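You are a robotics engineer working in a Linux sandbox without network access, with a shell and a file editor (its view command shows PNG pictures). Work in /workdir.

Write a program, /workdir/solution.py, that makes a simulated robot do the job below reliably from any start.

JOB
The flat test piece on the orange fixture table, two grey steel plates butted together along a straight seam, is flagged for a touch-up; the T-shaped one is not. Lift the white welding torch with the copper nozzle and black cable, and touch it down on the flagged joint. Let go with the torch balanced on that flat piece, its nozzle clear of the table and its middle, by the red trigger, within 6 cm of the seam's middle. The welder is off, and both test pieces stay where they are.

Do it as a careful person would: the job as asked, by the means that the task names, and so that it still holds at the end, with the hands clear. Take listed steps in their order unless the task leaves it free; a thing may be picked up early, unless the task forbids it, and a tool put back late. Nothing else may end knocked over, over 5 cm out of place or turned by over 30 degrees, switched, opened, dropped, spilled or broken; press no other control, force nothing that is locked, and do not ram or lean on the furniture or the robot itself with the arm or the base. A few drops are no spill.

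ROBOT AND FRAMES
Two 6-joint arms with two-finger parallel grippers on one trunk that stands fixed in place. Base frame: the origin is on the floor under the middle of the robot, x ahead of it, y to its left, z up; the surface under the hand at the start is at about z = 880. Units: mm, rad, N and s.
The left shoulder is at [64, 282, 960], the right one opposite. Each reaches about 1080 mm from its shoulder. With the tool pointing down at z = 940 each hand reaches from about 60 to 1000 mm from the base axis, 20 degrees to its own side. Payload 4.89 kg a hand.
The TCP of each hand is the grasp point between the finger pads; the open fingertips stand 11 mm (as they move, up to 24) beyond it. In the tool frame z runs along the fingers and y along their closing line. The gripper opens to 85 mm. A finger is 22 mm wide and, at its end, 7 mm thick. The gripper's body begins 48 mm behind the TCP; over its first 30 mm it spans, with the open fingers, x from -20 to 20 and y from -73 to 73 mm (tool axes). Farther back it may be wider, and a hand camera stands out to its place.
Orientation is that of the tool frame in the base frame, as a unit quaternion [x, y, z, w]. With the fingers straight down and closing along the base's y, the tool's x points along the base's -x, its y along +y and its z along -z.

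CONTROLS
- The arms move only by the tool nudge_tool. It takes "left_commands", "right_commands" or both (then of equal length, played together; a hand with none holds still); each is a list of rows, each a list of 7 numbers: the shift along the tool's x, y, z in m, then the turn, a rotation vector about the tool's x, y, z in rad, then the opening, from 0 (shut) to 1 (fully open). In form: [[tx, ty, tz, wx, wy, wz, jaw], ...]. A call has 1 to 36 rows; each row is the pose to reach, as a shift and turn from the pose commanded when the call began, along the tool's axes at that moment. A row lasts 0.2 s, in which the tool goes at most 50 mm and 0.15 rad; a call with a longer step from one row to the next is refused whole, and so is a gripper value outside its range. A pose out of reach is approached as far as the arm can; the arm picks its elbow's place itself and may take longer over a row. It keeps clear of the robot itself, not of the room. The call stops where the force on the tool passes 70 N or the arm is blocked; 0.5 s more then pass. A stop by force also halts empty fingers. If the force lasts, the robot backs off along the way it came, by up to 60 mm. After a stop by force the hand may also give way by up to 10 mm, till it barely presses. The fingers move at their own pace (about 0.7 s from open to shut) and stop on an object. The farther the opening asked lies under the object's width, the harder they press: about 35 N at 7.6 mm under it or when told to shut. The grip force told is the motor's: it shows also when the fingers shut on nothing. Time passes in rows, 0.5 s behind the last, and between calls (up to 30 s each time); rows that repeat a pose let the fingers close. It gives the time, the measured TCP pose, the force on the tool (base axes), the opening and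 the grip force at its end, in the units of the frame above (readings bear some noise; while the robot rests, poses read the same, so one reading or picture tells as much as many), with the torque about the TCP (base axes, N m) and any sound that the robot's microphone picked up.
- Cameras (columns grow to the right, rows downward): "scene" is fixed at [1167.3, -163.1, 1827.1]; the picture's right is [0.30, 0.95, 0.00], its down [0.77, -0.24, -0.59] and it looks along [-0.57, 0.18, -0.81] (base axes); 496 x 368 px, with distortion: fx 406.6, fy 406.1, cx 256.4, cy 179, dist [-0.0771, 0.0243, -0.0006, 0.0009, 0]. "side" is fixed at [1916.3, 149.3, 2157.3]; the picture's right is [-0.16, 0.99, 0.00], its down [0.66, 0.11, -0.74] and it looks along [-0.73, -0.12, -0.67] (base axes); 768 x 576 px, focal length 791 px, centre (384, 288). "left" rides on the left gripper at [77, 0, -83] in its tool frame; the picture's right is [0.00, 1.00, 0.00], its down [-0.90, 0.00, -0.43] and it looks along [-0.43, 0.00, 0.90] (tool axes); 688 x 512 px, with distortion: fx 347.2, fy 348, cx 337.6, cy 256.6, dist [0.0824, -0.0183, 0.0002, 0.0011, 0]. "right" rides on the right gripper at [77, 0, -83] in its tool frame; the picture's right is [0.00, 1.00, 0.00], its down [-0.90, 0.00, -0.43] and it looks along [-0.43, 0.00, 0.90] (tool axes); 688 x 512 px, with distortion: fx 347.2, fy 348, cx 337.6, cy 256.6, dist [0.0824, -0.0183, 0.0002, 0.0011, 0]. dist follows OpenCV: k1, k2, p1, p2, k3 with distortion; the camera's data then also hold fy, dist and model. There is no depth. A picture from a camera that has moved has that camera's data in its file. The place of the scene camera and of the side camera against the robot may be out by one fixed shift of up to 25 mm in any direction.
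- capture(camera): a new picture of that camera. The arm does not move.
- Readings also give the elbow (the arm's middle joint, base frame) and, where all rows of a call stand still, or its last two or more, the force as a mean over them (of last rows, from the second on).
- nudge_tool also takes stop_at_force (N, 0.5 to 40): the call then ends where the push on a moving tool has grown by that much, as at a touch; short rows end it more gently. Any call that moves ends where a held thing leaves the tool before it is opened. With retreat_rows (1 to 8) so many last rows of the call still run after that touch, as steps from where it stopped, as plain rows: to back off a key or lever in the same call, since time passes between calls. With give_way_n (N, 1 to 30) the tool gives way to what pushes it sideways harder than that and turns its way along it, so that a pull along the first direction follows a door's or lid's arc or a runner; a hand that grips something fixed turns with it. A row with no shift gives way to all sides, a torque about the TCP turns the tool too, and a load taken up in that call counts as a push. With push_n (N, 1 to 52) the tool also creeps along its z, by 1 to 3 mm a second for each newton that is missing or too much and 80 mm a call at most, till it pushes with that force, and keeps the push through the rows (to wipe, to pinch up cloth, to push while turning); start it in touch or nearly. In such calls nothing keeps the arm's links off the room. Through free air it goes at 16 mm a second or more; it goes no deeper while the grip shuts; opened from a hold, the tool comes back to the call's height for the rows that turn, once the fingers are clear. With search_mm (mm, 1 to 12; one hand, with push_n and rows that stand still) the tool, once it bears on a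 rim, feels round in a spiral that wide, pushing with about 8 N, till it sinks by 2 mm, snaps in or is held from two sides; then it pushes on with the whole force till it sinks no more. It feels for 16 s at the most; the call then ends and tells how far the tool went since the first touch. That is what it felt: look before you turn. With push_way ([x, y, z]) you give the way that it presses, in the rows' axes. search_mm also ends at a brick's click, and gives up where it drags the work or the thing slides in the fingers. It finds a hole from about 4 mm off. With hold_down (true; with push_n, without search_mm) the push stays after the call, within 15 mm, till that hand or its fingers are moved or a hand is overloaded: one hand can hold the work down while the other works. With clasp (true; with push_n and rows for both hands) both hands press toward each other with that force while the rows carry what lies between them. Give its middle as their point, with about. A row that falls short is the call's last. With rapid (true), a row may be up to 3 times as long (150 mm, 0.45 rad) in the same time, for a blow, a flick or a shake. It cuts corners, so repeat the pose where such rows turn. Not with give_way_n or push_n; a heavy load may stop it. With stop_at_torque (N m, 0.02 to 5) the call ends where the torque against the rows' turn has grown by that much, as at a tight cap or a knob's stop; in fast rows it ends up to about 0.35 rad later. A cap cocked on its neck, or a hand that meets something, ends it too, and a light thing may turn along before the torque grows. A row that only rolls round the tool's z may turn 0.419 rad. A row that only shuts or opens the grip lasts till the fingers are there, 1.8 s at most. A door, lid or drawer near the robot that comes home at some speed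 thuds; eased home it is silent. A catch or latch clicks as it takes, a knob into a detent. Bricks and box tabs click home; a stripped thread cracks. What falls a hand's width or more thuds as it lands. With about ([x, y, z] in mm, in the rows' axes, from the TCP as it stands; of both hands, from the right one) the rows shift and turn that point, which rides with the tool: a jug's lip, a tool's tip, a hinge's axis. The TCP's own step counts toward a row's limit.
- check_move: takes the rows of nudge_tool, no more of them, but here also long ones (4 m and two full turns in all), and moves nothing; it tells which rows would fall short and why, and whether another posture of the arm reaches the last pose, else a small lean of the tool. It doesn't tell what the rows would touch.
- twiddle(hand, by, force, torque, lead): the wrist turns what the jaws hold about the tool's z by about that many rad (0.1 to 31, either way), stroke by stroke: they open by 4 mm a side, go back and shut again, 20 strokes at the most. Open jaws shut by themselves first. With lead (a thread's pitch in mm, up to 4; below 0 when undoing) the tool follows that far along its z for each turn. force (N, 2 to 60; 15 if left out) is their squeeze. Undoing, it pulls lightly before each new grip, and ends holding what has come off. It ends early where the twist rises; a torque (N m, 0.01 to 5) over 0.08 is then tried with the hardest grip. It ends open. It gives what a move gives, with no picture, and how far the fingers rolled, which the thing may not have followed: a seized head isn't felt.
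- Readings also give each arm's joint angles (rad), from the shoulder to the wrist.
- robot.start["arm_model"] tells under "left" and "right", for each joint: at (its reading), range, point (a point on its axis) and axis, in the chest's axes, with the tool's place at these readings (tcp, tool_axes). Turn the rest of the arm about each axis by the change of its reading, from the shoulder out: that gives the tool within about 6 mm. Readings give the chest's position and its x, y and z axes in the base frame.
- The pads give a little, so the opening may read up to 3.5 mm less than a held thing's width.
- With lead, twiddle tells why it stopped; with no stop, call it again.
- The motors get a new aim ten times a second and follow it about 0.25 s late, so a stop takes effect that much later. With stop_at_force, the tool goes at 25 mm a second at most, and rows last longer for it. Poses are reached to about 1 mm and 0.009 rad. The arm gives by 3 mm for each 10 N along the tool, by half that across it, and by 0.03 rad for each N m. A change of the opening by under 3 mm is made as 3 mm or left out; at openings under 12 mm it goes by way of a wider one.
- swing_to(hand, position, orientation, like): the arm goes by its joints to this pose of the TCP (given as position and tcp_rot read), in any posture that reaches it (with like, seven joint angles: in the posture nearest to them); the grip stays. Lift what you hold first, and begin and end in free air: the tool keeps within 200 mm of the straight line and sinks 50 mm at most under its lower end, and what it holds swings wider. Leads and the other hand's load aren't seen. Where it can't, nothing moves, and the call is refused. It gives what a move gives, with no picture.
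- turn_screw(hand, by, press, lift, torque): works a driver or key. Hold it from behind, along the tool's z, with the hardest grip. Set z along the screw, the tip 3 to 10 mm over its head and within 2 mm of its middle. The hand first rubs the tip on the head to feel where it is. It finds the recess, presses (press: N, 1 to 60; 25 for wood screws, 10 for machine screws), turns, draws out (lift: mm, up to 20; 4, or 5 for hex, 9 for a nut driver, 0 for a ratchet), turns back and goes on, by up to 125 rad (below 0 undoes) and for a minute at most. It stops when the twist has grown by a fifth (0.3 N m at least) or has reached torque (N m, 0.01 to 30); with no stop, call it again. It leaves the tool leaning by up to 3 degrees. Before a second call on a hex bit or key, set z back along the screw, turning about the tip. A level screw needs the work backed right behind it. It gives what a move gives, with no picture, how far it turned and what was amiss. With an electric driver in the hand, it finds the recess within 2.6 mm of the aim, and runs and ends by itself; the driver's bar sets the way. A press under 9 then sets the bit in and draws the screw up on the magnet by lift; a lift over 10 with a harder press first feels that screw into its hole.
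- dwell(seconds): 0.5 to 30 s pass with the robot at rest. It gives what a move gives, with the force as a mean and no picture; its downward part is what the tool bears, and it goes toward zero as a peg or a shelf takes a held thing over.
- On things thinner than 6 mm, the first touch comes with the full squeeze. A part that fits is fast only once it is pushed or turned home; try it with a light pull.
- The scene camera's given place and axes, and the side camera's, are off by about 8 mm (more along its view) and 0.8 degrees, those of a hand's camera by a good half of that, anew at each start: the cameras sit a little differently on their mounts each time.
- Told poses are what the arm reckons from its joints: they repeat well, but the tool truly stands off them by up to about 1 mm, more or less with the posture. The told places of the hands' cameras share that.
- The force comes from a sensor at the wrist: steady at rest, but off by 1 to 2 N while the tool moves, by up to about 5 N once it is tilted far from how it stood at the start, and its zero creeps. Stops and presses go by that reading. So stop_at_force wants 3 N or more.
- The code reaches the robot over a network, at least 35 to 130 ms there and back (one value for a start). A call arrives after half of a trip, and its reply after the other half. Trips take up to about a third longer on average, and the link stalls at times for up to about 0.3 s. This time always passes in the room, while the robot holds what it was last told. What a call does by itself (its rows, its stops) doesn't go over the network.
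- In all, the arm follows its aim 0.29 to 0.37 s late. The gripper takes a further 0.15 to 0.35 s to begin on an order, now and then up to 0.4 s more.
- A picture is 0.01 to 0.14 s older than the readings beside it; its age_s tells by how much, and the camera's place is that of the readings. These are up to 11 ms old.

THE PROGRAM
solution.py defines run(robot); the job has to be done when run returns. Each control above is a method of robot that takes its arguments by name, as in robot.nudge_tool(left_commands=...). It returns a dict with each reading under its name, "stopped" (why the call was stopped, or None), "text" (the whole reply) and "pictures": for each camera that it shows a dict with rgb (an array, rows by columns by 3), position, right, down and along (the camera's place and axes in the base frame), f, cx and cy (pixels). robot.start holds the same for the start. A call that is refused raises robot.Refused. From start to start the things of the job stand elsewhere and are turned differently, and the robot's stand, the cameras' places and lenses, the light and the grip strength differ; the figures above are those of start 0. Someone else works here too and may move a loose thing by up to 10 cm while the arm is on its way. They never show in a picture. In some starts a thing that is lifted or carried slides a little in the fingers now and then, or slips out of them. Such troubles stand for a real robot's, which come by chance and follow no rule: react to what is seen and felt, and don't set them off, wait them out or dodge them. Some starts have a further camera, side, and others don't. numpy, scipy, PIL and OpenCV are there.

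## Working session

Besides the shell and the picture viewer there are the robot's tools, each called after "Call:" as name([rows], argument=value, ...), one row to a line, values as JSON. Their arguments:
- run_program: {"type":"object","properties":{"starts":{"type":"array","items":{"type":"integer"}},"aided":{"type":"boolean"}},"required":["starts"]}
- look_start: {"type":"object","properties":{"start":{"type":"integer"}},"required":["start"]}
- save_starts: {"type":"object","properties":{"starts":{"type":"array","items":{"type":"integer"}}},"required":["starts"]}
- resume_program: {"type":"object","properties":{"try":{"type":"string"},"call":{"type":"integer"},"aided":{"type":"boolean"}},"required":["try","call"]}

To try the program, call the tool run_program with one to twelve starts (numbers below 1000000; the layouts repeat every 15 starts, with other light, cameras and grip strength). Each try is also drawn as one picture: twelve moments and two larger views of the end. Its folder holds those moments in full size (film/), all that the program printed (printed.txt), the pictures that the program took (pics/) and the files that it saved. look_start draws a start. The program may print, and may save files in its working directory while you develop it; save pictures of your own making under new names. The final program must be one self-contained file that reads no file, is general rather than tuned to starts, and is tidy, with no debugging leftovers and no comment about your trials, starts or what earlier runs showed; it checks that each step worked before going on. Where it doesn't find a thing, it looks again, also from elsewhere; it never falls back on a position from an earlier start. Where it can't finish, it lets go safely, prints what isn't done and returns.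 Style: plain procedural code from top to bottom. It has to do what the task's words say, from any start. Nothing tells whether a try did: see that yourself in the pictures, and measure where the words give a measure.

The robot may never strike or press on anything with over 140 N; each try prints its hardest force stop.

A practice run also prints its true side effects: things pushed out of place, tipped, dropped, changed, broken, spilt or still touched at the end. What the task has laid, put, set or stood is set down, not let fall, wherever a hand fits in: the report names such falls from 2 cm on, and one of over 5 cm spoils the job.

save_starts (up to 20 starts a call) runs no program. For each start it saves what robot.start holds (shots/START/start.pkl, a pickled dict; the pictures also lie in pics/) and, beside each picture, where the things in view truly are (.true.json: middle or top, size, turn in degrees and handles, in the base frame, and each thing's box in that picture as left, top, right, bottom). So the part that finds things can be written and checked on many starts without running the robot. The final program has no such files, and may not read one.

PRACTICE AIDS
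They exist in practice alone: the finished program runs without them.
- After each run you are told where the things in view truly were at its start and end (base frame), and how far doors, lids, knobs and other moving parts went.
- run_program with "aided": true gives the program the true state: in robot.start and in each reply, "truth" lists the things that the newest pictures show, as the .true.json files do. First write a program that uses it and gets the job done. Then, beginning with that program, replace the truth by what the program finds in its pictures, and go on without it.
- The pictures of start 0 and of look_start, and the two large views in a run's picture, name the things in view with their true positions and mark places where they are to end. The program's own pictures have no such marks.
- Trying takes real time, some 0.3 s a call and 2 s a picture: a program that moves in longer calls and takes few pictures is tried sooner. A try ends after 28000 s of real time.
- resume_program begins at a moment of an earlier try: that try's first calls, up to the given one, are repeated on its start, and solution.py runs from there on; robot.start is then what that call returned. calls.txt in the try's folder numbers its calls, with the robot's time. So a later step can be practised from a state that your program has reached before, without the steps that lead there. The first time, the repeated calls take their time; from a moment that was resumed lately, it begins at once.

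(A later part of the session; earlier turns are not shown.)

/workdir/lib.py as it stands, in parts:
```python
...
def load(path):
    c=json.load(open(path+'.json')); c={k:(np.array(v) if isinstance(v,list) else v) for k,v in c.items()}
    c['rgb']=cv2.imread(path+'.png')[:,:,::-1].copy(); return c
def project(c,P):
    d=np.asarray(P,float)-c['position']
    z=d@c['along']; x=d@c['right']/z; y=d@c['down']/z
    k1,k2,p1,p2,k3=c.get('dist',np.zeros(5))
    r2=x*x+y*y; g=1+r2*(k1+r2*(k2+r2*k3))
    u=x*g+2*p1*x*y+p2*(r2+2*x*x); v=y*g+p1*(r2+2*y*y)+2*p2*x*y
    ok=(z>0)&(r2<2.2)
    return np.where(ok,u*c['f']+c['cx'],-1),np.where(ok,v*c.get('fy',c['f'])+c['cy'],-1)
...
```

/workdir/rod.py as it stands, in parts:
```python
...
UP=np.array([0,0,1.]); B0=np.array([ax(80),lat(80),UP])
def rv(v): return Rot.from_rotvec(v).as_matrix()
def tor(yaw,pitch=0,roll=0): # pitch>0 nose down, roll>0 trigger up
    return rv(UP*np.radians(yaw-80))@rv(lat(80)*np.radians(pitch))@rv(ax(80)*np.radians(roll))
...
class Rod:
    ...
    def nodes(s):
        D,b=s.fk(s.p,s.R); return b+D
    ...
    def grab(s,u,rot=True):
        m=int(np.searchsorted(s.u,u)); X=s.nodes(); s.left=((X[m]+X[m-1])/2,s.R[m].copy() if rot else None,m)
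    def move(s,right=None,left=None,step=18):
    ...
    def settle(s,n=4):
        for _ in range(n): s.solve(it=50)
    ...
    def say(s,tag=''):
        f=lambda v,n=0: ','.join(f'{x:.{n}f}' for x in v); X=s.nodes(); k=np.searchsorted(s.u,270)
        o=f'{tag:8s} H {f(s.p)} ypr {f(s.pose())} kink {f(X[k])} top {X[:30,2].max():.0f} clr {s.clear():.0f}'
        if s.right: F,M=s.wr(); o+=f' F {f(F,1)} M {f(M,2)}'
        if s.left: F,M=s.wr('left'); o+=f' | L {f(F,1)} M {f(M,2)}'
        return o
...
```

```bash
cd /workdir; cat rod.py; cat fit.py; cat srch.py
```

```text
import os; os.environ['OPENBLAS_NUM_THREADS']='1'
import numpy as np, copy
from scipy.spatial.transform import Rotation as Rot
from scipy.linalg import cho_factor, cho_solve
from scipy.interpolate import PchipInterpolator
def ax(y): return np.array([np.cos(np.radians(y)),np.sin(np.radians(y)),0])
def lat(y): return np.array([np.sin(np.radians(y)),-np.cos(np.radians(y)),0])
UP=np.array([0,0,1.]); B0=np.array([ax(80),lat(80),UP])
def rv(v): return Rot.from_rotvec(v).as_matrix()
def tor(yaw,pitch=0,roll=0): # pitch>0 nose down, roll>0 trigger up
    return rv(UP*np.radians(yaw-80))@rv(lat(80)*np.radians(pitch))@rv(ax(80)*np.radians(roll))
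def skew(v):
    S=np.zeros(v.shape+(3,)); S[...,0,1]=-v[...,2];S[...,0,2]=v[...,1];S[...,1,0]=v[...,2];S[...,1,2]=-v[...,0];S[...,2,0]=-v[...,1];S[...,2,1]=v[...,0]; return S
def logm(R):
    a=np.stack([R[...,2,1]-R[...,1,2],R[...,0,2]-R[...,2,0],R[...,1,0]-R[...,0,1]],-1)/2
    s=np.linalg.norm(a,axis=-1); c=(np.trace(R,axis1=-2,axis2=-1)-1)/2
    return a*(np.arctan2(s,c)/np.maximum(s,1e-12))[...,None]
def expm(w):
    t=np.linalg.norm(w,axis=-1)[:,None,None]+1e-12; K=skew(w)
    return np.eye(3)+np.sin(t)/t*K+(1-np.cos(t))/t**2*K@K
PAR=dict(EI=2.36e5,w=.00205,mu=.5,m=10.8,sc=-43.,zb=332.,mut=.7,xe=1329.,EIfar=.51,EImid=.42,gam=2.4,tc=-1.8)
class Rod:
    def __init__(s,pc=(500,180),**kw):
        s.P=P={**PAR,**kw}; zb=P['zb']; xe=P['xe']
        pts=np.array([(928,2,896),(934,55,896),(945,105,899),(964,142,907),(984,180,923),(1001,213,946),(1028,234,961),(1080,236,961),(1132,238,961),(1200,235,950),(1270,235,927),(xe+3,235,893),(xe+35,235,840),(xe+50,230,700),(xe+70,215,zb+150),(xe+130,190,zb+30),(xe+230,160,zb),(xe+330,130,zb+60),(xe+400,110,zb+250),(xe+430,100,zb+450)],float)
        L=np.r_[0,np.cumsum(np.linalg.norm(np.diff(pts,axis=0),axis=1))]
        u=np.r_[np.arange(0,480,30.),np.arange(480,1100,45.)]; u=np.r_[u,np.linspace(u[-1],L[-1],11)[1:]]
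        X=PchipInterpolator(L,pts)(u); s.u=u; s.p=np.array([913,-85,896.])
        s.d=np.diff(np.vstack([s.p,X]),axis=0); s.n=len(s.d); s.R=np.tile(np.eye(3),(s.n,1,1)); s.end=X[-1].copy()
        l=np.linalg.norm(s.d,axis=1); l[0]=0; s.k=P['EI']/((l[1:]+l[:-1])/2)*np.interp(u[:-1],[120,330,600],[1,P['EImid'],P['EIfar']]); s.W=P['w']*l; s.W[0]=P['m']
        s.c=s.d/2; s.c[0]=np.array([P['sc'],P['tc'],0])@B0
        s.Wafter=s.W[::-1].cumsum()[::-1]-s.W
        s.boxes=np.array([[400,-900,800,xe,1400,880],[662,-700,900,782,1200,950],[1012,-700,900,1132,1200,950],[825,433,880,837,517,975],[837,453,880,880,497,962],[1175,433,880,1187,517,975],[1187,453,880,1230,497,962],[pc[0]-44,pc[1]-44,870,pc[0]+44,pc[1]+44,888],[490,390,880,500,490,925],[-500,-2000,-100,3000,2000,0],[890,820,880,1030,870,1040]],float)
        T=[(a,b,0,16.5) for a in np.arange(-78,50,9.) for b in (-3.5,3.5)]+[(-100,0,0,14),(-172,0,0,8),(-207,-25,0,11),(-252,-57,0,10),(-65,-27,0,6),(80,0,0,11)]
        T=np.array(T); s.tv=T[:,:3]@B0; s.tr=T[:,3]
        s.right=None; s.left=None; t=s.d/np.linalg.norm(s.d,axis=1)[:,None]; t=t[1:]+t[:-1]; s.t=t/np.linalg.norm(t,axis=1)[:,None]; s.g=P['gam']-1
        K=np.zeros((s.n,s.n)); i=np.arange(s.n-1); np.add.at(K,(i,i),s.k); np.add.at(K,(i+1,i+1),s.k); K[i,i+1]=-s.k; K[i+1,i]=-s.k
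        s.K=np.zeros((3+3*s.n,)*2); s.K[3:,3:]=np.kron(K,np.eye(3))
    def fk(s,p,R):
        D=np.einsum('ijk,ik->ij',R,s.d); return D,p+np.cumsum(D,0)-D
    def nodes(s):
        D,b=s.fk(s.p,s.R); return b+D
    def cands(s,p,R):
        D,b=s.fk(p,R); i=np.arange(1,s.n); I=[np.zeros(len(s.tv),int),i]; V=[s.tv,s.d[1:]]; r=[s.tr,np.full(s.n-1,9.)]
        I=np.concatenate(I);V=np.concatenate(V);r=np.concatenate(r)
        X=b[I]+np.einsum('ijk,ik->ij',R[I],V)
        q=np.clip(X[:,None],s.boxes[None,:,:3],s.boxes[None,:,3:]); dist=np.linalg.norm(X[:,None]-q,axis=2)-r[:,None]
        a,c=np.nonzero(dist<8); I,V,r,Bx=I[a],V[a],r[a],c
        lo=s.boxes[None,:,:3];hi=s.boxes[None,:,3:]; t=np.full((s.n-1,len(s.boxes),1),.5); Dd=D[1:,None]; bb=b[1:,None]; l2=(Dd**2).sum(2,keepdims=True)
        ts=np.linspace(0,1,21)[:,None,None,None]; X=bb+ts*Dd; dd=np.linalg.norm(X-np.clip(X,lo,hi),axis=3); t=ts[dd.argmin(0),0,0]
        for _ in range(3):
            X=bb+t*Dd; q=np.clip(X,lo,hi); act=(X!=q); den=(Dd**2*act).sum(2,keepdims=True)
            t=np.clip(t-np.clip(((X-q)*Dd).sum(2,keepdims=True)/np.maximum(den,1e-6),-.05,.05),0,1)
        X=bb+t*Dd; dist=np.linalg.norm(X-np.clip(X,lo,hi),axis=2)-9
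        a,c=np.nonzero((dist<8)&(t[...,0]>.02)&(t[...,0]<.98))
        return np.r_[I,a+1],np.vstack([V,s.d[a+1]*t[a,c]]),np.r_[r,np.full(len(a),9.)],np.r_[Bx,c]
    def gap(s,X,r,Bx):
        lo,hi=s.boxes[Bx,:3],s.boxes[Bx,3:]; v=X-np.clip(X,lo,hi); d=np.linalg.norm(v,axis=1); n=v/np.maximum(d,1e-9)[:,None]
        ins=d<1e-9; n[ins]=UP; d[ins]=(X-hi)[ins,2]
        return d-r,n
    def solve(s,it=60,tol=0.03):
        p0,R0=s.p.copy(),s.R.copy(); D0,b0=s.fk(p0,R0); KC=4.; EPS=.15; mu0=s.P['mu']
        p,R=p0,R0; Nmem=getattr(s,'Nmem',{})
        for k in range(it):
            I,V,r,Bx=s.cands(p,R); M=len(I); mu=np.where(I==0,s.P['mut'],mu0)
            tI=[s.n-1];tV=[s.d[-1]];tP=[s.end];tK=[2.]; rot=[(s.n-1,np.eye(3),2e3)]
            if s.right: tI+=[0];tV+=[np.zeros(3)];tP+=[s.right[0]];tK+=[6.]; rot+=[(0,s.right[1],1e5)]
            if s.left: m=s.left[2]; tI+=[m];tV+=[s.d[m]/2];tP+=[s.left[0]];tK+=[6.]; rot+=[(m,s.left[1],3e4)] if s.left[1] is not None else []
            AI=np.r_[I,tI]; AV=np.vstack([V,tV]); tP=np.array(tP); tK=np.array(tK)
            Xold=b0[I]+np.einsum('ijk,ik->ij',R0[I],V)
            def pts(p,R):
                D,b=s.fk(p,R); own=np.einsum('ijk,ik->ij',R[AI],AV); return D,b,own,b[AI]+own
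            D,b,own,X=pts(p,R); g,n=s.gap(X[:M],r,Bx); N=KC*np.maximum(-g,0)
            key=list(zip(I,Bx,(V==s.d[I]).all(1)*1+np.where(I==0,np.round(V[:,0]*7+V[:,1]*3),0)))
            Nl=np.array([0.7*Nmem.get(q,0)+0.3*min(x,30) for q,x in zip(key,N)]); Nmem=dict(zip(key,Nl)); fN=mu*Nl
            def energy(p,R):
                D,b,own,X=pts(p,R); g,_=s.gap(X[:M],r,Bx); u=X[:M]-Xold; u=u-n*(u*n).sum(1)[:,None]
                q=logm(R[:-1].transpose(0,2,1)@R[1:]); e=(s.k*((q*q).sum(1)+s.g*(q*s.t).sum(1)**2)).sum()/2+(s.W*(b[:,2]+np.einsum('ik,ik->i',R[:,2],s.c))).sum()
                e+=KC/2*(np.minimum(g,0)**2).sum()+(fN*np.sqrt((u*u).sum(1)+EPS**2)).sum()+(tK*((X[M:]-tP)**2).sum(1)).sum()/2
                return e+sum(kk/2*(logm(R[i]@Q.T)**2).sum() for i,Q,kk in rot)
            u=X[:M]-Xold; u=u-n*(u*n).sum(1)[:,None]; un=np.sqrt((u*u).sum(1)+EPS**2)
            G=np.vstack([-N[:,None]*n+(fN/un)[:,None]*u,tK[:,None]*(X[M:]-tP)])
            nn=n[:,:,None]*n[:,None]; Hs=np.concatenate([(KC*(g<0.05))[:,None,None]*nn+(fN/un)[:,None,None]*(np.eye(3)-nn-.85*u[:,:,None]*u[:,None]/(un**2)[:,None,None]),tK[:,None,None]*np.eye(3)])
            J=np.zeros((len(AI),s.n+1,3,3)); J[:,0]=np.eye(3); J[:,1:]=(np.arange(s.n)[None]<AI[:,None])[:,:,None,None]*-skew(D)[None]; J[np.arange(len(AI)),AI+1]=-skew(own)
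            J=J.transpose(0,2,1,3).reshape(len(AI),3,-1); Jf=J.reshape(-1,J.shape[2])
            grad=Jf.T@G.ravel(); H=s.K+Jf.T@(Hs@J).reshape(Jf.shape)
            q=logm(R[:-1].transpose(0,2,1)@R[1:]); kq=s.k[:,None]*(q+s.g*s.t*(q*s.t).sum(1)[:,None]); kq=kq+np.cross(q,kq)/2+np.cross(q,np.cross(q,kq))/12; rb=np.einsum('ijk,ik->ij',R[:-1],kq)
            tw=np.einsum('ijk,ik->ij',R[:-1],s.t); TT=(s.g*s.k)[:,None,None]*tw[:,:,None]*tw[:,None]; H4=np.zeros((s.n+1,s.n+1,3,3)); ii=np.arange(1,s.n); H4[ii,ii]+=TT; H4[ii+1,ii+1]+=TT; H4[ii,ii+1]-=TT; H4[ii+1,ii]-=TT; H+=H4.transpose(0,2,1,3).reshape(H.shape)
            gr=grad[3:].reshape(-1,3); gr[1:]+=rb; gr[:-1]-=rb
            gr+=np.cross(s.Wafter[:,None]*D+s.W[:,None]*np.einsum('ijk,ik->ij',R,s.c),UP); grad[2]+=s.W.sum()
            Ga=np.zeros((s.n,3)); np.add.at(Ga,AI,G); Ga=Ga[::-1].cumsum(0)[::-1]-Ga+s.Wafter[:,None]*UP
            dg=np.repeat(np.maximum(-(Ga*D).sum(1),0),3)+15; dg[:3]+=300
            for i,Q,kk in rot: gr[i]+=kk*logm(R[i]@Q.T); dg[3*i:3*i+3]+=kk
            H[np.diag_indices_from(H)]+=np.r_[[.02]*3,dg]
            st=-cho_solve(cho_factor(H,check_finite=False),grad,check_finite=False); w=st[3:].reshape(-1,3)
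            mv=np.abs(st[:3]+np.cumsum(np.cross(w,D),0)).max(); a=min(1,7/max(mv,1e-9)); e0=energy(p,R)
            for _ in range(8):
                p1,R1=p+a*st[:3],expm(a*w)@R
                if energy(p1,R1)<=e0+1e-3: break
                a/=2
            p,R=p1,R1
            if mv<tol and np.abs(Nl-N).max(initial=0)<.3: break
        s.p,s.R,s.Nmem=p,R,Nmem; s.its=k; s.con=(I,Bx,N)
    def pose(s):
        a=s.R[0]@ax(80); t=s.R[0]@lat(80); return np.degrees([np.arctan2(a[1],a[0]),np.arcsin(a[2]),-np.arcsin(t[2])])
    def wr(s,h='right'):
        if h=='right': F=6*(s.p-s.right[0]); M=1e5*logm(s.R[0]@s.right[1].T)/1e3; y=s.pose()[0]; B=np.array([ax(y),lat(y),UP]); return B@F,B@M
        m=s.left[2]; X=s.nodes(); return 6*((X[m]+X[m-1])/2-s.left[0]),(30*logm(s.R[m]@s.left[1].T) if s.left[1] is not None else np.zeros(3))
    def grab(s,u,rot=True):
        m=int(np.searchsorted(s.u,u)); X=s.nodes(); s.left=((X[m]+X[m-1])/2,s.R[m].copy() if rot else None,m)
    def move(s,right=None,left=None,step=18):
        ra,la=s.right,s.left; n=1
        for a,b in ((ra,right),(la,left)):
            if b: n=max(n,np.linalg.norm(np.array(b[0])-a[0])/step,np.linalg.norm(logm(b[1]@a[1].T))*300/step if a[1] is not None else 0)
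        n=int(np.ceil(n))
        for u in np.arange(1,n+1)/n:
            mix=lambda a,b:(a[0]+(np.array(b[0])-a[0])*u,rv(logm(b[1]@a[1].T)*u)@a[1] if a[1] is not None else None)
            if right: s.right=mix(ra,right)
            if left: s.left=(*mix(la,left),la[2])
            s.solve(it=25 if u<1 else 60,tol=.15 if u<1 else .03)
    def settle(s,n=4):
        for _ in range(n): s.solve(it=50)
    def clear(s):
        X=s.p+s.tv@s.R[0].T; return (X[-5:-2,2]-s.tr[-5:-2]-880).min()
    def say(s,tag=''):
        f=lambda v,n=0: ','.join(f'{x:.{n}f}' for x in v); X=s.nodes(); k=np.searchsorted(s.u,270)
        o=f'{tag:8s} H {f(s.p)} ypr {f(s.pose())} kink {f(X[k])} top {X[:30,2].max():.0f} clr {s.clear():.0f}'
        if s.right: F,M=s.wr(); o+=f' F {f(F,1)} M {f(M,2)}'
        if s.left: F,M=s.wr('left'); o+=f' | L {f(F,1)} M {f(M,2)}'
        return o
if __name__=='__main__':
    import time; t=time.time()
    r=Rod((590,284)); r.settle(); print(r.say('start'),time.time()-t)
    r.right=(r.p.copy(),r.R[0].copy())
    for p,y,pi,ro,obs in [((914,-85,946),80,1,1,'0.2,1.3,-12.5 M .20,.01,-.35'),((893,-86,1020),73,2,3,'.5,.6,-13.4 M .29,-.21,-.12'),((840,-61,1024),55,2,4,'.7,.2,-13.2 M .24,-.28,.11'),((741,1,1025),40,2,6,'2.9,1.3,-13.2 M .18,-.30,-.08'),((604,89,1020),28,3,8,'11.2,5.6,-13.8 M .17,-.21,-.73'),((454,170,1001),27,4,10,'8.1,3.9,-12.2 M .25,.14,-.42'),((455,170,955),27,7.7,10,'7.8,3.3,-11.9 M .18,.06,-.38 kink 785,264,1023')]:
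        r.move((p,tor(y,pi,ro))); print(r.say(),'<>',obs,r.its)
    print(time.time()-t)
from rod import *
import sys
def sim(P,verbose=False):
    r=Rod((590,284),**P); r.settle(); r.right=(r.p.copy(),r.R[0].copy()); E=[]
    def cmp(F,M,LF=None,w=1):
        f,m=r.wr(); F=np.array(F); M=np.array(M)+[.01*F[1],-.01*F[0],0]
        E.extend(w*(f-F)/[1.5,1.5,.7]); E.extend(w*(m-M)/[.1,.15,.2])
        if LF is not None: E.extend((r.wr('left')[0]-LF)/[2,2,.8])
        if verbose: print(r.say(),'<>',F,M.round(2),LF)
    for p,y,pi,ro,F,M in [((914,-85,947),80,1,1,(.2,1.3,-12.3),(.18,.02,-.33)),((893,-86,1021),73,3,3,(.5,.6,-13.4),(.29,-.21,-.12)),((840,-61,1025),55,3,4,(.7,.2,-13.2),(.24,-.28,.11)),((741,1,1026),40,2,6,(2.9,1.3,-13.2),(.18,-.3,-.08)),((603,89,1021),28,2,8,(11.2,5.6,-13.8),(.17,-.21,-.73)),((453,170,1002),27,4,10,(8.1,3.9,-12.2),(.25,.14,-.42)),((454,170,957),27,7.7,10,(7.8,3.3,-11.9),(.18,.06,-.38))]:
        r.move((p,tor(y,pi,ro))); cmp(F,M)
    X=r.nodes(); E.append((np.interp(855,X[:25,0],X[:25,2])-1015)/8); E.append((np.interp(855,X[:25,0],X[:25,1])-235)/15)
    r.grab(np.interp(855,X[:25,0],r.u[:25])); Q=r.left[1]; dl=r.left[0]-[854,235,1016]
    if verbose: print(r.left[0],r.u[r.left[2]])
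    for p,y,pi,ro,l,ly,F,M,LF in [((454,170,982),27,7.7,10,(854,236,1040),0,(12,4.6,-11.3),(.34,.08,-.33),(-2,-1.2,-2.6)),((483,268,982),58,7,9,(779,510,1045),0,(7.3,1.3,-12.1),(-.04,-.06,.18),(3.1,-10.4,-.3)),((514,366,981),88,6.8,8.6,(647,700,1048),5,(3.7,-2,-12.2),(-.29,.05,.57),(8.6,-8.3,.2)),((585,337,971),88,6.8,8,(716,671,1038),5,(3.7,-1.9,-12.1),(-.28,-.06,.56),(5.6,-5.9,.9)),((585,337,917),88,5,8,(717,671,984),5,(3.1,-1.9,-12.2),(-.26,.03,.6),(5.4,-5.2,1.8))]:
        r.move((p,tor(y,pi,ro)),(np.array(l)+dl*[1,0,0],rv(UP*np.radians(ly))@Q)); cmp(F,M,LF)
    r.move(((587,335,906),tor(86.5,1.5,8)),(np.array([717,670,973])+dl*[1,0,0],r.left[1])); r.left=None; r.settle()
    f,m=r.wr(); E.extend([(m[0]+.3)/.07,(m[2]+.23)/.2,(f[0]-1)/1.5])
    if verbose: print(r.say('Lrel'))
    r.right=None; r.settle(6); X=r.nodes()
    E.extend([(r.pose()[0]-82)/4,(r.pose()[2]+17.5)/4,(X[:30,2].max()-1053)/8,(np.interp(695,X[:25,0],X[:25,2])-999)/8,(np.interp(850,X[:25,0],X[:25,1])-563)/25,(np.interp(1040,X[:28,0],X[:28,1])-500)/25])
    if verbose: print(r.say('free')); print(' '.join('(%.0f,%.0f,%.0f)'%tuple(x) for x in X[6:32:2])); print(np.round(E[-9:],1))
    E=np.array(E); return np.log1p(E**2/2).sum()*2
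lo=dict(EI=.5e5,w=.0008,mu=.2,m=10,sc=-45,zb=20,xe=1300,EIfar=.3,EImid=.3,gam=.5,tc=-8); hi=dict(EI=3.5e5,w=.004,mu=.8,m=12.5,sc=-15,zb=500,xe=1360,EIfar=2.2,EImid=2,gam=5,tc=0)
K=list(lo)
def f(x):
    try: return sim({k:lo[k]+(hi[k]-lo[k])*v for k,v in zip(K,x)})
    except Exception as e: return 1e4
if __name__=='__main__':
    from multiprocessing import Pool
    rng=np.random.default_rng(0); m=np.full(len(K),.42); C=np.eye(len(K))*.2**2; best=(1e9,0)
    with Pool(2) as p:
        for g in range(26):
            X=np.clip(rng.multivariate_normal(m,C,26),0,1); v=np.array(p.map(f,X)); o=v.argsort()[:7]
            if v[o[0]]<best[0]: best=(v[o[0]],X[o[0]])
            d=X[o]-m; C=.6*C+.4*d.T@d/7; m=X[o].mean(0); g%5 or print(g,v[o[0]].round(),np.median(v).round(),m.round(2),flush=True)
    P={k:round(float(lo[k]+(hi[k]-lo[k])*v),5) for k,v in zip(K,best[1])}; print(P); sim(P,True)
from rod import *
import sys,pickle
PCS=[(447,124),(551,199),(545,108),(508,37),(448,55),(550,221),(590,284),(562,271),(471,111),(567,98),(536,279),(472,215),(476,79),(503,180),(481,78)]
def stage(pc,**P):
    r=Rod(pc,**{'tc':-6,**P}); r.settle(); r.right=(r.p.copy(),r.R[0].copy())
    for p,y,pi,ro in [((914,-85,947),80,1,1),((893,-86,1021),73,3,3),((840,-61,1025),55,3,4),((741,1,1026),40,2,6),((603,89,1021),28,2,8)]: r.move((p,tor(y,pi,ro)),step=25)
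    r.pc=np.r_[pc,888.]; return r
def finish(r,Y,sc):
    H=r.pc-sc*ax(Y)-8*lat(Y); H[2]=915
    r.move((H.copy(),tor(Y,2,4))); F,M=r.wr(); H[2]=904.5; r.move((H,tor(Y,0,4)))
    r.right=None; r.settle(6)
    mid=r.p+r.R[0]@(np.array([-85.5,-29.6,0])@B0); I,Bx,N=r.con
    X=r.p+r.tv@r.R[0].T; h=X[:,2]-r.tr-880
    return dict(clr=r.clear(),low=h.min(),dist=np.linalg.norm(mid-r.pc),ypr=r.pose(),F=F,M=M,kink=r.nodes()[9],top=r.nodes()[:30,2].max(),beam=N[(I>0)&(Bx==1)].sum(),push=N[(I>0)&((Bx==3)|(Bx==4))].sum(),moved=np.linalg.norm(r.p-H))
def one(r,q):
    r=copy.deepcopy(r); Y=q['Y']; H=r.pc-q['sc']*ax(Y); H[2]=q['z']
    r.move((H+[q['ox'],q['oy'],0],tor(q['Yo'],5,6)),step=25); pk=np.abs(r.wr()[1][2])
    H[2]=min(q['z'],960); r.move((H,tor(Y,4,5)),step=25)
    return {**finish(r,Y,q['sc']),'pk':pk}
def two(r,q):
    r=copy.deepcopy(r); r.move(((420,180,975),tor(27,7,8)),step=25); r.grab(q['u']); Q=r.left[1]
    Y=q['Y']; H=r.pc-q['sc']*ax(Y); H[2]=985; m=r.left[2]
    K=H+tor(q['Yg'])@r.d[:10].sum(0); l=(r.u[m]+r.u[m-1])/2-270
    G=K+l*q['k']*ax(q['phi']); G[2]=q['zo']
    Ql=rv(UP*np.radians(q['phi']+10+q['ly']))@rv(np.array([1.,0,0])*np.radians(q['tw']))@Q
    o=np.array([q['ox'],q['oy'],0])
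    r.move((H+o,tor(q['Yg'],5,6)),(G+o,Ql),step=25); pk=max(np.abs(r.wr()[1][2]),np.linalg.norm(r.wr('left')[0])/22,abs(r.wr('left')[1][2])/1.1,1.1+(np.linalg.norm((G+o)[:2]-[64,282])-960)/100)
    H[2]=925; G[2]=q['gz']
    r.move((H,tor((Y+q['Yg'])/2,4,5)),(G,Ql),step=25); r.left=None; r.settle(3)
    o=finish(r,Y,q['sc']); X=r.nodes(); i=np.argmax(X[:,0]>1329)
    return {**o,'pk':pk*100,'ye':np.interp(1329,X[i-1:i+1,0],X[i-1:i+1,1])}
RG={'two':dict(Y=(65,100),Yg=(65,105),sc=(-75,-45),u=(340,560),k=(.8,1.0),phi=(-10,45),ly=(-15,30),tw=(-30,30),ox=(-150,0),oy=(-30,180),zo=(1040,1120),gz=(965,1050))}
def score(o): return min(o['clr'],o['low']*2.5)-max(0,o['dist']-50)*.5-o['moved']*.15-max(0,o['pk']-110)*.2
def fmt(o): return ' '.join(f"{k}="+','.join(f'{x:.{2 if k=="M" else 0}f}' for x in np.atleast_1d(v)) for k,v in o.items())
def ev(a):
    try: return globals()[a[1]](a[0],a[2])
    except Exception as e: return None
if __name__=='__main__':
    from multiprocessing import Pool
    rng=np.random.default_rng(1)
    with Pool(2) as p:
      for fam in sys.argv[1].split(','):
        for L in map(int,sys.argv[2].split(',')):
            r=stage(PCS[L],tc=-14); K=list(RG[fam]); lo,hi=np.array([RG[fam][k] for k in K]).T; al=[]; X=rng.random((60,len(K)))
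            for g in range(7):
                Q=[dict(zip(K,lo+(hi-lo)*x)) for x in X]; O=p.map(ev,[(r,fam,q) for q in Q]); al+=[(score(o),x,q,o) for x,q,o in zip(X,Q,O) if o]
                al.sort(key=lambda a:-a[0]); X=np.clip([al[rng.integers(8)][1]+rng.normal(0,.13,len(K)) for _ in range(30)],0,1)
            print(fam,L,PCS[L])
            for a in al[:3]: print(f'  {a[0]:.0f}',fmt({k:v*(100 if k=='k' else 1) for k,v in a[2].items()}),'->',fmt(a[3]),flush=True)
```

```bash
cd /workdir; cat srch1.txt | cut -c1-330; cat runs/014_start6/log.txt; cat runs/015_start6/log.txt; ls runs/014_start6 runs/014_start6/pics; cat tr.py; cat lib.py; cat arms.py
```

```text
one 4 (448, 55)
  6 Y=64 Yo=52 sc=-70 z=952 ox=-140 oy=189 -> clr=8 low=7 dist=44 ypr=54,1,-3 F=1,2,-11 M=-0.02,0.60,-0.51 kink=706,344,1009 top=1068 beam=2 push=0 moved=12 pk=1
  5 Y=58 Yo=39 sc=-69 z=950 ox=-145 oy=193 -> clr=6 low=6 dist=43 ypr=53,2,-2 F=1,2,-11 M=0.00,0.56,-0.55 kink=712,340,1010 top=1065 beam=2 push=0 moved=7 pk=1
  4 Y=82 Yo=47 sc=-62 z=981 ox=-138 oy=187 -> clr=8 low=7 dist=45 ypr=53,1,-3 F=-0,3,-12 M=0.07,0.57,-1.00 kink=706,330,1009 top=1068 beam=2 push=0 moved=34 pk=1
one 13 (503, 180)
  -4 Y=67 Yo=16 sc=-62 z=1019 ox=-32 oy=196 -> clr=-1 low=-1 dist=44 ypr=56,8,9 F=0,8,-5 M=0.29,1.73,-1.86 kink=774,434,1036 top=1062 beam=5 push=0 moved=22 pk=1
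  -4 Y=56 Yo=37 sc=-75 z=1002 ox=-131 oy=-98 -> clr=-1 low=-1 dist=42 ypr=53,9,13 F=2,4,4 M=0.14,3.17,-0.97 kink=798,420,1039 top=1066 beam=5 push=0 moved=16 pk=1
  -5 Y=68 Yo=28 sc=-61 z=1024 ox=-25 oy=-26 -> clr=-1 low=-1 dist=44 ypr=56,8,9 F=-1,7,-6 M=0.23,1.55,-1.81 kink=776,430,1035 top=1063 beam=5 push=0 moved=23 pk=1
one 2 (545, 108)
  -3 Y=78 Yo=30 sc=-67 z=950 ox=-77 oy=23 -> clr=-0 low=-0 dist=43 ypr=67,8,9 F=-1,8,-6 M=0.27,1.69,-2.04 kink=770,403,1035 top=1063 beam=5 push=0 moved=21 pk=1
  -3 Y=79 Yo=11 sc=-75 z=967 ox=-62 oy=3 -> clr=-0 low=-0 dist=41 ypr=68,8,9 F=-1,8,-6 M=0.25,1.57,-2.04 kink=770,411,1035 top=1062 beam=5 push=0 moved=22 pk=0
  -3 Y=78 Yo=10 sc=-70 z=984 ox=-10 oy=-86 -> clr=-0 low=-0 dist=42 ypr=67,8,10 F=1,10,-4 M=0.32,2.00,-2.35 kink=772,404,1034 top=1059 beam=5 push=0 moved=20 pk=0
one 6 (590, 284)
  47 Y=10 Yo=36 sc=-75 z=996 ox=-22 oy=191 -> clr=70 low=65 dist=83 ypr=19,3,11 F=1,19,270 M=-0.06,4.30,0.51 kink=1003,390,1006 top=1006 beam=0 push=0 moved=62 pk=1
  46 Y=14 Yo=40 sc=-75 z=1002 ox=-21 oy=200 -> clr=68 low=65 dist=83 ypr=21,3,10 F=3,19,269 M=-0.04,4.40,0.39 kink=998,407,1008 top=1008 beam=0 push=0 moved=61 pk=1
  46 Y=10 Yo=27 sc=-75 z=992 ox=-8 oy=134 -> clr=68 low=64 dist=83 ypr=18,3,11 F=2,19,270 M=-0.05,4.26,0.42 kink=1005,381,1010 top=1010 beam=0 push=0 moved=61 pk=1
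two 4 (448, 55)
  13 Y=55 Yg=71 sc=-58 u=500 k=95 ly=49 tw=15 ox=-112 oy=119 gz=978 -> clr=13 low=7 dist=49 ypr=54,0,2 F=2,2,-11 M=0.06,0.53,-0.19 kink=701,343,999 top=1038 beam=1 push=0 moved=2 pk=0
  13 Y=55 Yg=67 sc=-55 u=415 k=95 ly=46 tw=38 ox=-86 oy=114 gz=985 -> clr=13 low=7 dist=51 ypr=54,1,3 F=2,2,-11 M=0.07,0.51,-0.17 kink=700,341,997 top=1034 beam=1 push=0 moved=2 pk=0
  13 Y=55 Yg=76 sc=-60 u=496 k=95 ly=50 tw=19 ox=-104 oy=79 gz=988 -> clr=13 low=7 dist=48 ypr=54,1,2 F=2,2,-11 M=0.05,0.54,-0.20 kink=702,344,1000 top=1040 beam=1 push=0 moved=2 pk=0
two 13 (503, 180)
  11 Y=83 Yg=72 sc=-75 u=500 k=99 ly=29 tw=39 ox=-46 oy=145 gz=973 -> clr=13 low=8 dist=48 ypr=67,-0,-2 F=1,6,-12 M=0.24,0.44,-1.37 kink=692,529,991 top=1039 beam=2 push=0 moved=15 pk=0
  11 Y=81 Yg=74 sc=-75 u=475 k=99 ly=4 tw=35 ox=-46 oy=150 gz=973 -> clr=12 low=7 dist=47 ypr=67,-0,-2 F=1,5,-12 M=0.18,0.43,-1.14 kink=692,529,992 top=1043 beam=2 push=0 moved=13 pk=0
  11 Y=72 Yg=71 sc=-74 u=429 k=92 ly=32 tw=28 ox=-120 oy=150 gz=1004 -> clr=12 low=8 dist=43 ypr=67,0,-1 F=1,3,-11 M=0.06,0.47,-0.68 kink=698,525,997 top=1039 beam=3 push=0 moved=6 pk=0
two 2 (545, 108)
  11 Y=81 Yg=80 sc=-74 u=475 k=93 ly=13 tw=8 ox=-63 oy=150 gz=997 -> clr=11 low=7 dist=45 ypr=75,-0,-4 F=1,3,-11 M=0.01,0.51,-0.70 kink=690,475,993 top=1048 beam=3 push=0 moved=6 pk=0
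  9 Y=91 Yg=65 sc=-54 u=476 k=100 ly=21 tw=40 ox=-46 oy=100 gz=978 -> clr=11 low=7 dist=50 ypr=75,1,0 F=1,8,-12 M=0.34,0.43,-1.89 kink=700,448,999 top=1032 beam=4 push=0 moved=19 pk=0
  9 Y=82 Yg=79 sc=-71 u=489 k=92 ly=20 tw=7 ox=-40 oy=150 gz=996 -> clr=10 low=7 dist=44 ypr=74,0,-4 F=1,3,-11 M=0.03,0.50,-0.75 kink=693,470,998 top=1051 beam=2 push=0 moved=8 pk=0
two 6 (590, 284)
  9 Y=95 Yg=85 sc=-69 u=429 k=100 ly=47 tw=39 ox=-83 oy=109 gz=1020 -> clr=10 low=7 dist=46 ypr=83,0,-3 F=-1,5,-12 M=0.15,0.44,-1.39 kink=696,653,996 top=1031 beam=4 push=0 moved=12 pk=0
  9 Y=90 Yg=89 sc=-72 u=457 k=99 ly=46 tw=33 ox=-98 oy=113 gz=1009 -> clr=10 low=7 dist=44 ypr=83,1,-2 F=-0,4,-12 M=0.06,0.44,-1.08 kink=700,653,999 top=1030 beam=5 push=0 moved=8 pk=0
  8 Y=95 Yg=85 sc=-70 u=412 k=100 ly=26 tw=21 ox=-92 oy=116 gz=1016 -> clr=9 low=7 dist=46 ypr=83,0,-4 F=-1,4,-12 M=0.11,0.45,-1.30 kink=696,654,997 top=1037 beam=4 push=0 moved=12 pk=0

real	10m22.571s
user	19m32.452s
sys	0m0.718s
shut    t12 R 912,-140,906 y80 w37 F -0.1,-0.5,-0.1 M -0.00,0.04,0.07 
carry   t21 R 413,-20,992 y29 w36 F 8.8,3.7,-11.5 M 0.14,0.34,-0.39 
cable [ 940.   68. 1009.] -13 3 1.13
grip    t35 L 940,69,1009 y-14 w15 F -0.8,1.1,0.4 M -0.04,-0.04,-0.31 
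half    t41 R 444,165,998 y57 w36 F 5.9,4.1,-9.6 M 0.07,0.31,-0.58 | L 874,429,1109 y-2 w16 F 3.4,9.6,-3.7 M -0.19,0.74,-1.05 
over    t46 R 473,351,995 y86 w36 F -0.0,1.3,-11.1 M -0.11,0.15,-0.22 | L 744,728,1107 y11 w18 F 13.2,15.6,-6.3 M -0.31,0.47,-1.38 
      TRUE mid 440,282,949 yaw 90.0 H 476,359,977 noz 419,150,894 874,914 trigz -0.17 -0.0 dist 168
laid    t49 R 582,290,946 y88 w36 F -2.6,-0.9,-10.1 M -0.02,-0.32,-0.08 | L 849,673,989 y12 w17 F 3.3,0.7,3.6 M -0.26,1.07,-1.06 
      TRUE mid 552,215,917 yaw 89.0 H 584,298,928 noz 535,74,891 876,906 trigz -0.16 -0.0 dist 50
Lopen   t52 R 583,291,945 y88 w36 F 0.4,0.8,-12.2 M -0.22,0.01,-0.31 | L 848,672,986 y14 w85 F 1.8,3.4,1.0 M 0.04,0.02,0.03 
Lside   t54 R 583,291,945 y88 w36 F 0.1,0.7,-12.6 M -0.18,0.00,-0.30 | L 854,652,985 y14 w85 F 2.8,3.2,0.6 M 0.02,-0.05,0.07 
Lside   t55 R 583,291,946 y88 w36 F -0.5,0.5,-12.7 M -0.16,-0.01,-0.40 | L 859,631,985 y14 w85 F 3.4,2.6,0.6 M 0.05,-0.07,0.10 
Lside   t57 R 583,291,946 y88 w36 F -0.6,1.3,-12.6 M -0.12,0.01,-0.58 | L 864,609,985 y14 w85 F 2.0,1.7,0.9 M 0.01,-0.02,0.07 
Lside   t59 R 583,291,946 y87 w36 F -0.7,2.0,-12.2 M -0.09,0.05,-0.75 | L 869,588,986 y14 w85 F 1.1,1.0,0.6 M -0.01,0.03,0.02 
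Lmore   t61 R 583,291,946 y87 w36 F -1.6,2.3,-12.5 M -0.02,0.12,-0.88 | L 875,564,986 y14 w85 F 0.8,-0.7,1.1 M -0.02,-0.12,-0.02 
Lup     t62 R 584,292,946 y87 w36 F -0.9,3.3,-12.0 M 0.01,0.29,-1.01 | L 875,564,1010 y14 w85 F 0.2,0.2,-0.4 M 0.04,0.04,0.00 
Lup     t64 R 584,292,946 y87 w36 F -0.9,3.4,-12.1 M 0.04,0.27,-1.00 | L 875,564,1040 y14 w85 F 0.0,0.4,-0.7 M 0.05,0.06,0.01 
Lup     t66 R 584,292,946 y87 w36 F -0.9,3.3,-12.1 M 0.01,0.28,-1.01 | L 875,564,1100 y14 w85 F 0.1,0.4,-0.3 M 0.07,0.06,0.01 
yaw     t68 R 584,291,940 y88 w36 F -0.9,3.5,-11.6 M 0.04,0.23,-1.10 
      TRUE mid 552,217,915 yaw 88.0 H 585,299,923 noz 535,75,892 878,907 trigz -0.19 -0.0 dist 48
yaw     t70 R 586,292,940 y86 w36 F -0.7,2.8,-11.5 M -0.06,0.26,-0.95 
yaw     t71 R 589,292,941 y84 w36 F -0.9,2.2,-11.5 M -0.10,0.29,-0.85 
yaw     t73 R 591,292,940 y82 w36 F -0.9,1.3,-11.2 M -0.06,0.18,-0.59 
yaw     t74 R 593,292,942 y80 w36 F -0.3,1.5,-8.3 M -0.08,0.17,-0.40 
down    t76 R 594,292,935 y80 w36 F 1.4,1.3,10.8 M -0.01,0.02,-0.50 
OFF right [592. 292. 916.] [593.6 292.6 934.7] []
down    t68 R 582,290,936 y89 w36 F -0.4,4.6,-10.1 M 0.09,-0.00,-1.09 
down    t69 R 582,291,930 y88 w36 F 1.1,4.8,-1.6 M 0.09,0.02,-1.14 
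down    t71 R 582,292,928 y88 w37 F 1.5,3.7,4.5 M 0.00,0.09,-1.17 
down    t73 R 582,292,927 y88 w37 F -0.4,2.5,11.2 M -0.07,0.14,-1.19 
      TRUE mid 550,217,907 yaw 87.0 H 584,300,910 noz 530,75,899 885,912 trigz -0.12 -0.0 dist 46
Ropen   t75 R 580,291,926 y90 w44 F -0.3,0.9,-0.7 M 0.13,0.06,0.02 
      TRUE mid 537,223,904 yaw 79.0 H 583,300,911 noz 498,85,891 877,905 trigz 0.0 -0.0 dist 56
Ropen   t78 R 580,291,926 y90 w72 F -0.2,0.9,-0.5 M 0.13,0.04,0.04 
      TRUE mid 537,223,904 yaw 79.0 H 583,300,911 noz 498,85,891 877,905 trigz 0.0 -0.0 dist 56
Rup     t80 R 581,291,1047 y90 w72 F -0.4,0.5,-0.9 M 0.06,0.10,-0.01 
      TRUE mid 537,223,904 yaw 79.0 H 583,300,911 noz 498,85,891 877,905 trigz 0.0 -0.0 dist 56
runs/014_start6:
calls.txt
film
film.png
log.txt
pics
printed.txt
solution.py

runs/014_start6/pics:
000_left.json
000_left.png
000_right.json
000_right.png
000_scene.json
000_scene.png
000_side.json
000_side.png
014_left.json
014_left.png
016_left.json
016_left.png
025_scene.json
025_scene.png
027_scene.json
027_scene.png
036_left.json
036_left.png
041_left.json
041_left.png
043_right.json
043_right.png
import numpy as np, cv2, sys, glob
from lib import *
from scipy.ndimage import maximum_filter
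def trace(pics,o,ang,us,vs,zs):
    e1=np.array([np.cos(np.radians(ang)),np.sin(np.radians(ang))]); e2=np.array([-e1[1],e1[0]])
    U,V=np.meshgrid(us,vs,indexing='ij'); X=o[0]+U*e1[0]+V*e2[0]; Y=o[1]+U*e1[1]+V*e2[1]; vol=[]
    for z in zs:
        tot=0
        for c in pics:
            u,v=project(c,np.dstack([X,Y,np.zeros(X.shape)+z])); h,w=c['rgb'].shape[:2]
            im=cv2.remap(c['rgb'],u.astype('f4'),v.astype('f4'),cv2.INTER_LINEAR).astype('f4'); ok=(u>=0)&(u<w-1)&(v>=0)&(v<h-1)
            val=np.log(im.max(2)+12); sat=(im.max(2)-im.min(2))/(im.max(2)+12)
            val=val+1.5*sat
            inner=cv2.blur(val,(7,1)); side=cv2.blur(val,(3,1))
            e=np.max([np.minimum(np.roll(side,k,1),np.roll(side,-k,1))-inner for k in (7,9)],0)
            tot=tot+np.tanh(e)*ok+0.5*np.clip(0.15-cv2.blur(sat,(7,1)),-0.3,0)*ok
        vol.append(tot)
    vol=np.stack(vol,2); acc=[vol[0]]
    for i in range(1,len(us)): acc.append(vol[i]+np.maximum(maximum_filter(acc[-1],(7,1)),maximum_filter(acc[-1],(7,3))-0.15))
    j,k=np.unravel_index(acc[-1].argmax(),acc[-1].shape); out=[]
    for i in range(len(us)-1,-1,-1):
        out.append((X[i,j],Y[i,j],zs[k],vol[i,j,k]))
        if i:
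            j0,k0=max(j-3,0),max(k-1,0); a=acc[i-1][j0:j+4,k0:k+2]-0.15*(np.arange(k0,min(k+2,len(zs)))!=k)
            dj,dk=np.unravel_index(a.argmax(),a.shape); j,k=j0+dj,k0+dk
    return np.array(out[::-1])
def show(pics,T,out):
    ims=[]
    for c in pics:
        im=c['rgb'][:,:,::-1].copy(); u,v=project(c,T[:,:3])
        for a,b in zip(u,v): cv2.circle(im,(int(a),int(b)),1,(0,255,0),-1)
        ims.append(cv2.resize(im,(480,357)))
    return np.hstack(ims)
if __name__=='__main__':
    A=[load(f'runs/011_start4/pics/{n}_left') for n in ('003','006','011','013','015')]
    T=trace(A,(880,-80),40,np.arange(0,440,4.),np.arange(-80,130,2.),np.arange(885,1020,3.))
    T0=T.copy(); T0[:,:2]+=[50,100]
    L=np.r_[0,np.cumsum(np.linalg.norm(np.diff(T0[::5,:3],axis=0),axis=1))]
    print(' '.join(f'({a:.0f},{b:.0f},{c:.0f})' for a,b,c,d in T0[::5]),L[-1])
    B=[load(f'runs/009_start6/pics/{n}') for n in ('066_right','068_left','071_left')]
    T2=trace(B,(600,400),25,np.arange(0,520,4.),np.arange(-160,200,2.),np.arange(900,1080,3.))
    T0=T2.copy(); T0[:,1]+=50
    print(' '.join(f'({a:.0f},{b:.0f},{c:.0f})' for a,b,c,d in T0[::5]))
    cv2.imwrite('/tmp/m.png',np.vstack([show([A[0],A[2],A[4]],T,0),show(B,T2,0)]))
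import numpy as np, cv2, json
def load(path):
    c=json.load(open(path+'.json')); c={k:(np.array(v) if isinstance(v,list) else v) for k,v in c.items()}
    c['rgb']=cv2.imread(path+'.png')[:,:,::-1].copy(); return c
def project(c,P):
    d=np.asarray(P,float)-c['position']
    z=d@c['along']; x=d@c['right']/z; y=d@c['down']/z
    k1,k2,p1,p2,k3=c.get('dist',np.zeros(5))
    r2=x*x+y*y; g=1+r2*(k1+r2*(k2+r2*k3))
    u=x*g+2*p1*x*y+p2*(r2+2*x*x); v=y*g+p1*(r2+2*y*y)+2*p2*x*y
    ok=(z>0)&(r2<2.2)
    return np.where(ok,u*c['f']+c['cx'],-1),np.where(ok,v*c.get('fy',c['f'])+c['cy'],-1)
def top(c,x0,x1,y0,y1,z,s=1.0):
    X,Y=np.meshgrid(np.arange(x0,x1,s),np.arange(y0,y1,s),indexing='ij')
    u,v=project(c,np.dstack([X,Y,np.full_like(X,z,dtype=float)]))
    return cv2.remap(c['rgb'],u.astype('f4'),v.astype('f4'),cv2.INTER_CUBIC)
def grid(im,x0,x1,y0,y1,s,step=20):
    im=im.copy()
    for x in range(int(np.ceil(x0/step))*step,int(x1),step):
        r=int((x-x0)/s); cv2.line(im,(0,r),(im.shape[1],r),(0,255,255),1); cv2.putText(im,str(x),(2,r-2),0,0.45,(255,255,255),1)
    for y in range(int(np.ceil(y0/step))*step,int(y1),step):
        r=int((y-y0)/s); cv2.line(im,(r,0),(r,im.shape[0]),(0,255,255),1); cv2.putText(im,str(y),(r+2,12),0,0.45,(255,255,255),1)
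    return im
import kin, numpy as np
from scipy.spatial.transform import Rotation as Rot
def ax(yaw): return np.array([np.cos(np.radians(yaw)),np.sin(np.radians(yaw)),0])
def lat(yaw): return np.array([np.sin(np.radians(yaw)),-np.cos(np.radians(yaw)),0])
def grip(yaw,pitch=0): return np.c_[-ax(yaw),-lat(yaw),[0,0,-1]]@Rot.from_euler('y',-pitch,degrees=True).as_matrix()
def poly(q,h):
    P,A,o=kin.fk(q,h,True); return np.array(o+[P])
def dense(X): return np.vstack([np.linspace(a,b,20) for a,b in zip(X[:-1],X[1:])])
def gap(ql,qr):
    a,b=dense(poly(ql,'left')),dense(poly(qr,'right')); d=np.linalg.norm(a[:,None]-b,axis=2); i,j=np.unravel_index(d.argmin(),d.shape); return d.min(),i//20,j//20
def test(G,ly,lp,H,Y,P):
    ql,el=kin.ik(np.array(G,float),grip(ly,lp),'left'); qr,er=kin.ik(np.array(H,float),grip(Y,P),'right')
    g=gap(ql,qr); return f'gap {g[0]:.0f}({g[1]},{g[2]}) e{el:.0f},{er:.0f} el{ql[3]:.2f}'
if __name__=='__main__':
    ql,qr=[0.22,0.667,0.0,0.817,1.857,1.655,0.206],[0.866,0.302,0.0,1.751,2.311,1.66,0.384]
    print(poly(ql,'left').round().tolist()); print(poly(qr,'right').round().tolist()); print(gap(ql,qr))
    R=((384,134,976),27,15)
    for G,y,p in [((915,169,1074),-20,22),((940,160,1009),0,22),((900,160,1009),0,10),((940,260,1009),0,22),((850,245,1140),0,22)]: print(G,test(G,y,p,*R))
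    print('007',test((855,185,1023),-10,0,(450,120,965),28,15))
    for H,Y,P in [((420,60,975),25,15),((420,60,975),25,25),((420,0,975),28,25),((420,-60,975),28,25),((380,0,975),28,25)]:
        print(H,P,[test((H[0]+530,gy,1010),-5,25,H,Y,P) for gy in (60,110,160)])
```

View /workdir/start0/pics/000_side.png

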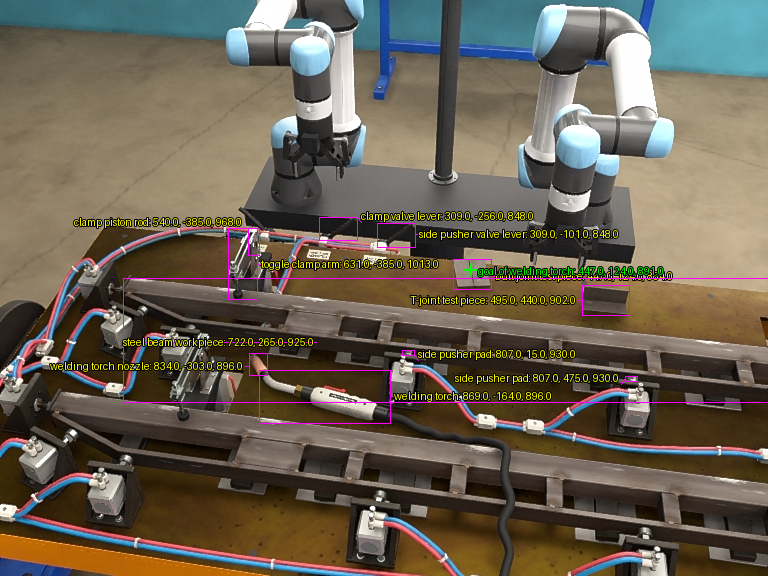

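```bash
cd /workdir; cat > rep14.py <<'E'
from rod import *
import lib,cv2,sys
def run14(P,verbose=True):
    r=Rod((590,284),**P); r.settle(); r.right=(r.p.copy(),r.R[0].copy())
    for p,y,pi,ro in [((914,-85,947),80,1,1),((893,-86,1021),73,3,3),((840,-65,1025),55,3,4),((741,-35,1026),40,2,6),((603,0,1021),30,2,8),((417,32,982),29,7,10)]: r.move((p,tor(y,pi,ro)))
    print(r.say('carry'),'<> 8.8,3.7,-11.5 M .14,.34,-.39')
    X=r.nodes(); r.grab(np.interp(940,X[:25,0],r.u[:25])); Q=r.left[1]; dl=r.left[0]-[940,119,1005]; print(r.left[0],r.u[r.left[2]])
    for p,y,pi,ro,l,ly,s in [((447,219,985),59,15,10,(874,479,1105),12,'5.9,4.1,-9.6 M .07,.31,-.58 L 3.4,-9.6,-3.7'),((476,409,977),90,23,10,(744,778,1103),25,'0,1.3,-11.1 M -.11,.15,-.22 L 16,-12.8,-6.3'),((584,348,929),89,11,9,(849,723,985),26,'-2.6,-.9,-10.1 M -.02,-.32,-.08 L 3.4,0,3.6')]:
        r.move((p,tor(y,pi,ro)),(np.array(l)+dl*[1,0,0],rv(UP*np.radians(ly))@Q)); print(r.say(),'<>',s)
    r.left=None; r.settle(5); print(r.say('Lrel'),'<> -.9,3.3,-12.1 M .01,.28,-1.01')
    r.move(((584,350,908),tor(87,4,7))); print(r.say('down'))
    r.right=None; r.settle(6); print(r.say('free'),'<> 583,350,911 79,5,0')
    print(' '.join('(%.0f,%.0f,%.0f)'%tuple(x) for x in r.nodes()[6::2]))
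    return r
def overlay(r,names,off,out):
    X=r.nodes()+off; ims=[]
    for n in names:
        c=lib.load(n); im=c['rgb'][:,:,::-1].copy(); u,v=lib.project(c,X)
        for a,b in zip(u,v): cv2.circle(im,(int(a),int(b)),2,(0,255,0),-1)
        ims.append(cv2.resize(im,(620,461)))
    if len(ims)%2: ims.append(ims[0]*0)
    cv2.imwrite(out,np.vstack([np.hstack(ims[i:i+2]) for i in range(0,len(ims),2)]))
if __name__=='__main__':
    import glob
    r=run14({}); n=sorted(x[:-4] for x in glob.glob('runs/015_start6/pics/*.png')); print(n)
    overlay(r,n[-3:]+['runs/014_start6/pics/000_side'],[0,-50,0],'/tmp/m.png')
E
python3 rep14.py
```

```text
carry    H 419,32,980 ypr 29,7,10 kink 748,154,1024 top 1024 clr 69 F 11.6,5.6,-13.1 M 0.33,-0.42,-0.79 <> 8.8,3.7,-11.5 M .14,.34,-.39
[ 936.80737859  118.21325453 1003.35202735] 480.0
         H 449,220,983 ypr 58,15,10 kink 677,459,1097 top 1105 clr 38 F 8.7,6.5,-9.6 M 0.35,0.07,-1.02 | L -3.8,-7.2,-3.3 M -0.16,-0.26,-0.44 <> 5.9,4.1,-9.6 M .07,.31,-.58 L 3.4,-9.6,-3.7
         H 476,409,976 ypr 89,22,10 kink 558,716,1114 top 1114 clr -1 F 0.0,0.9,-8.9 M 0.55,-1.14,-0.72 | L 11.3,-10.1,-4.1 M -0.24,0.15,-1.18 <> 0,1.3,-11.1 M -.11,.15,-.22 L 16,-12.8,-6.3
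         H 584,348,927 ypr 89,11,9 kink 659,676,1009 top 1009 clr -0 F -0.3,-1.4,-11.5 M 0.24,-0.65,-0.30 | L 2.9,-1.1,2.9 M -0.16,-0.23,-0.86 <> -2.6,-.9,-10.1 M -.02,-.32,-.08 L 3.4,0,3.6
Lrel     H 585,348,928 ypr 89,11,9 kink 708,627,1047 top 1056 clr -1 F -0.6,3.5,-8.9 M 0.30,-0.37,-0.73 <> -.9,3.3,-12.1 M .01,.28,-1.01
down     H 585,350,908 ypr 87,4,7 kink 709,639,1003 top 1041 clr 7 F -2.0,7.4,2.7 M -0.05,-0.54,-0.46
free     H 592,349,908 ypr 81,4,-1 kink 713,640,1016 top 1050 clr 2 <> 583,350,911 79,5,0
(660,595,959) (689,630,998) (741,636,1018) (800,626,1026) (858,611,1033) (916,596,1039) (1003,572,1050) (1089,561,1034) (1168,563,992) (1249,562,950) (1323,561,897) (1381,558,831) (1447,540,730) (1527,468,640) (1599,351,611) (1671,222,639) (1738,125,717)
['runs/015_start6/pics/048_right', 'runs/015_start6/pics/051_right', 'runs/015_start6/pics/053_right', 'runs/015_start6/pics/057_right', 'runs/015_start6/pics/058_scene', 'runs/015_start6/pics/060_left', 'runs/015_start6/pics/063_left']
```

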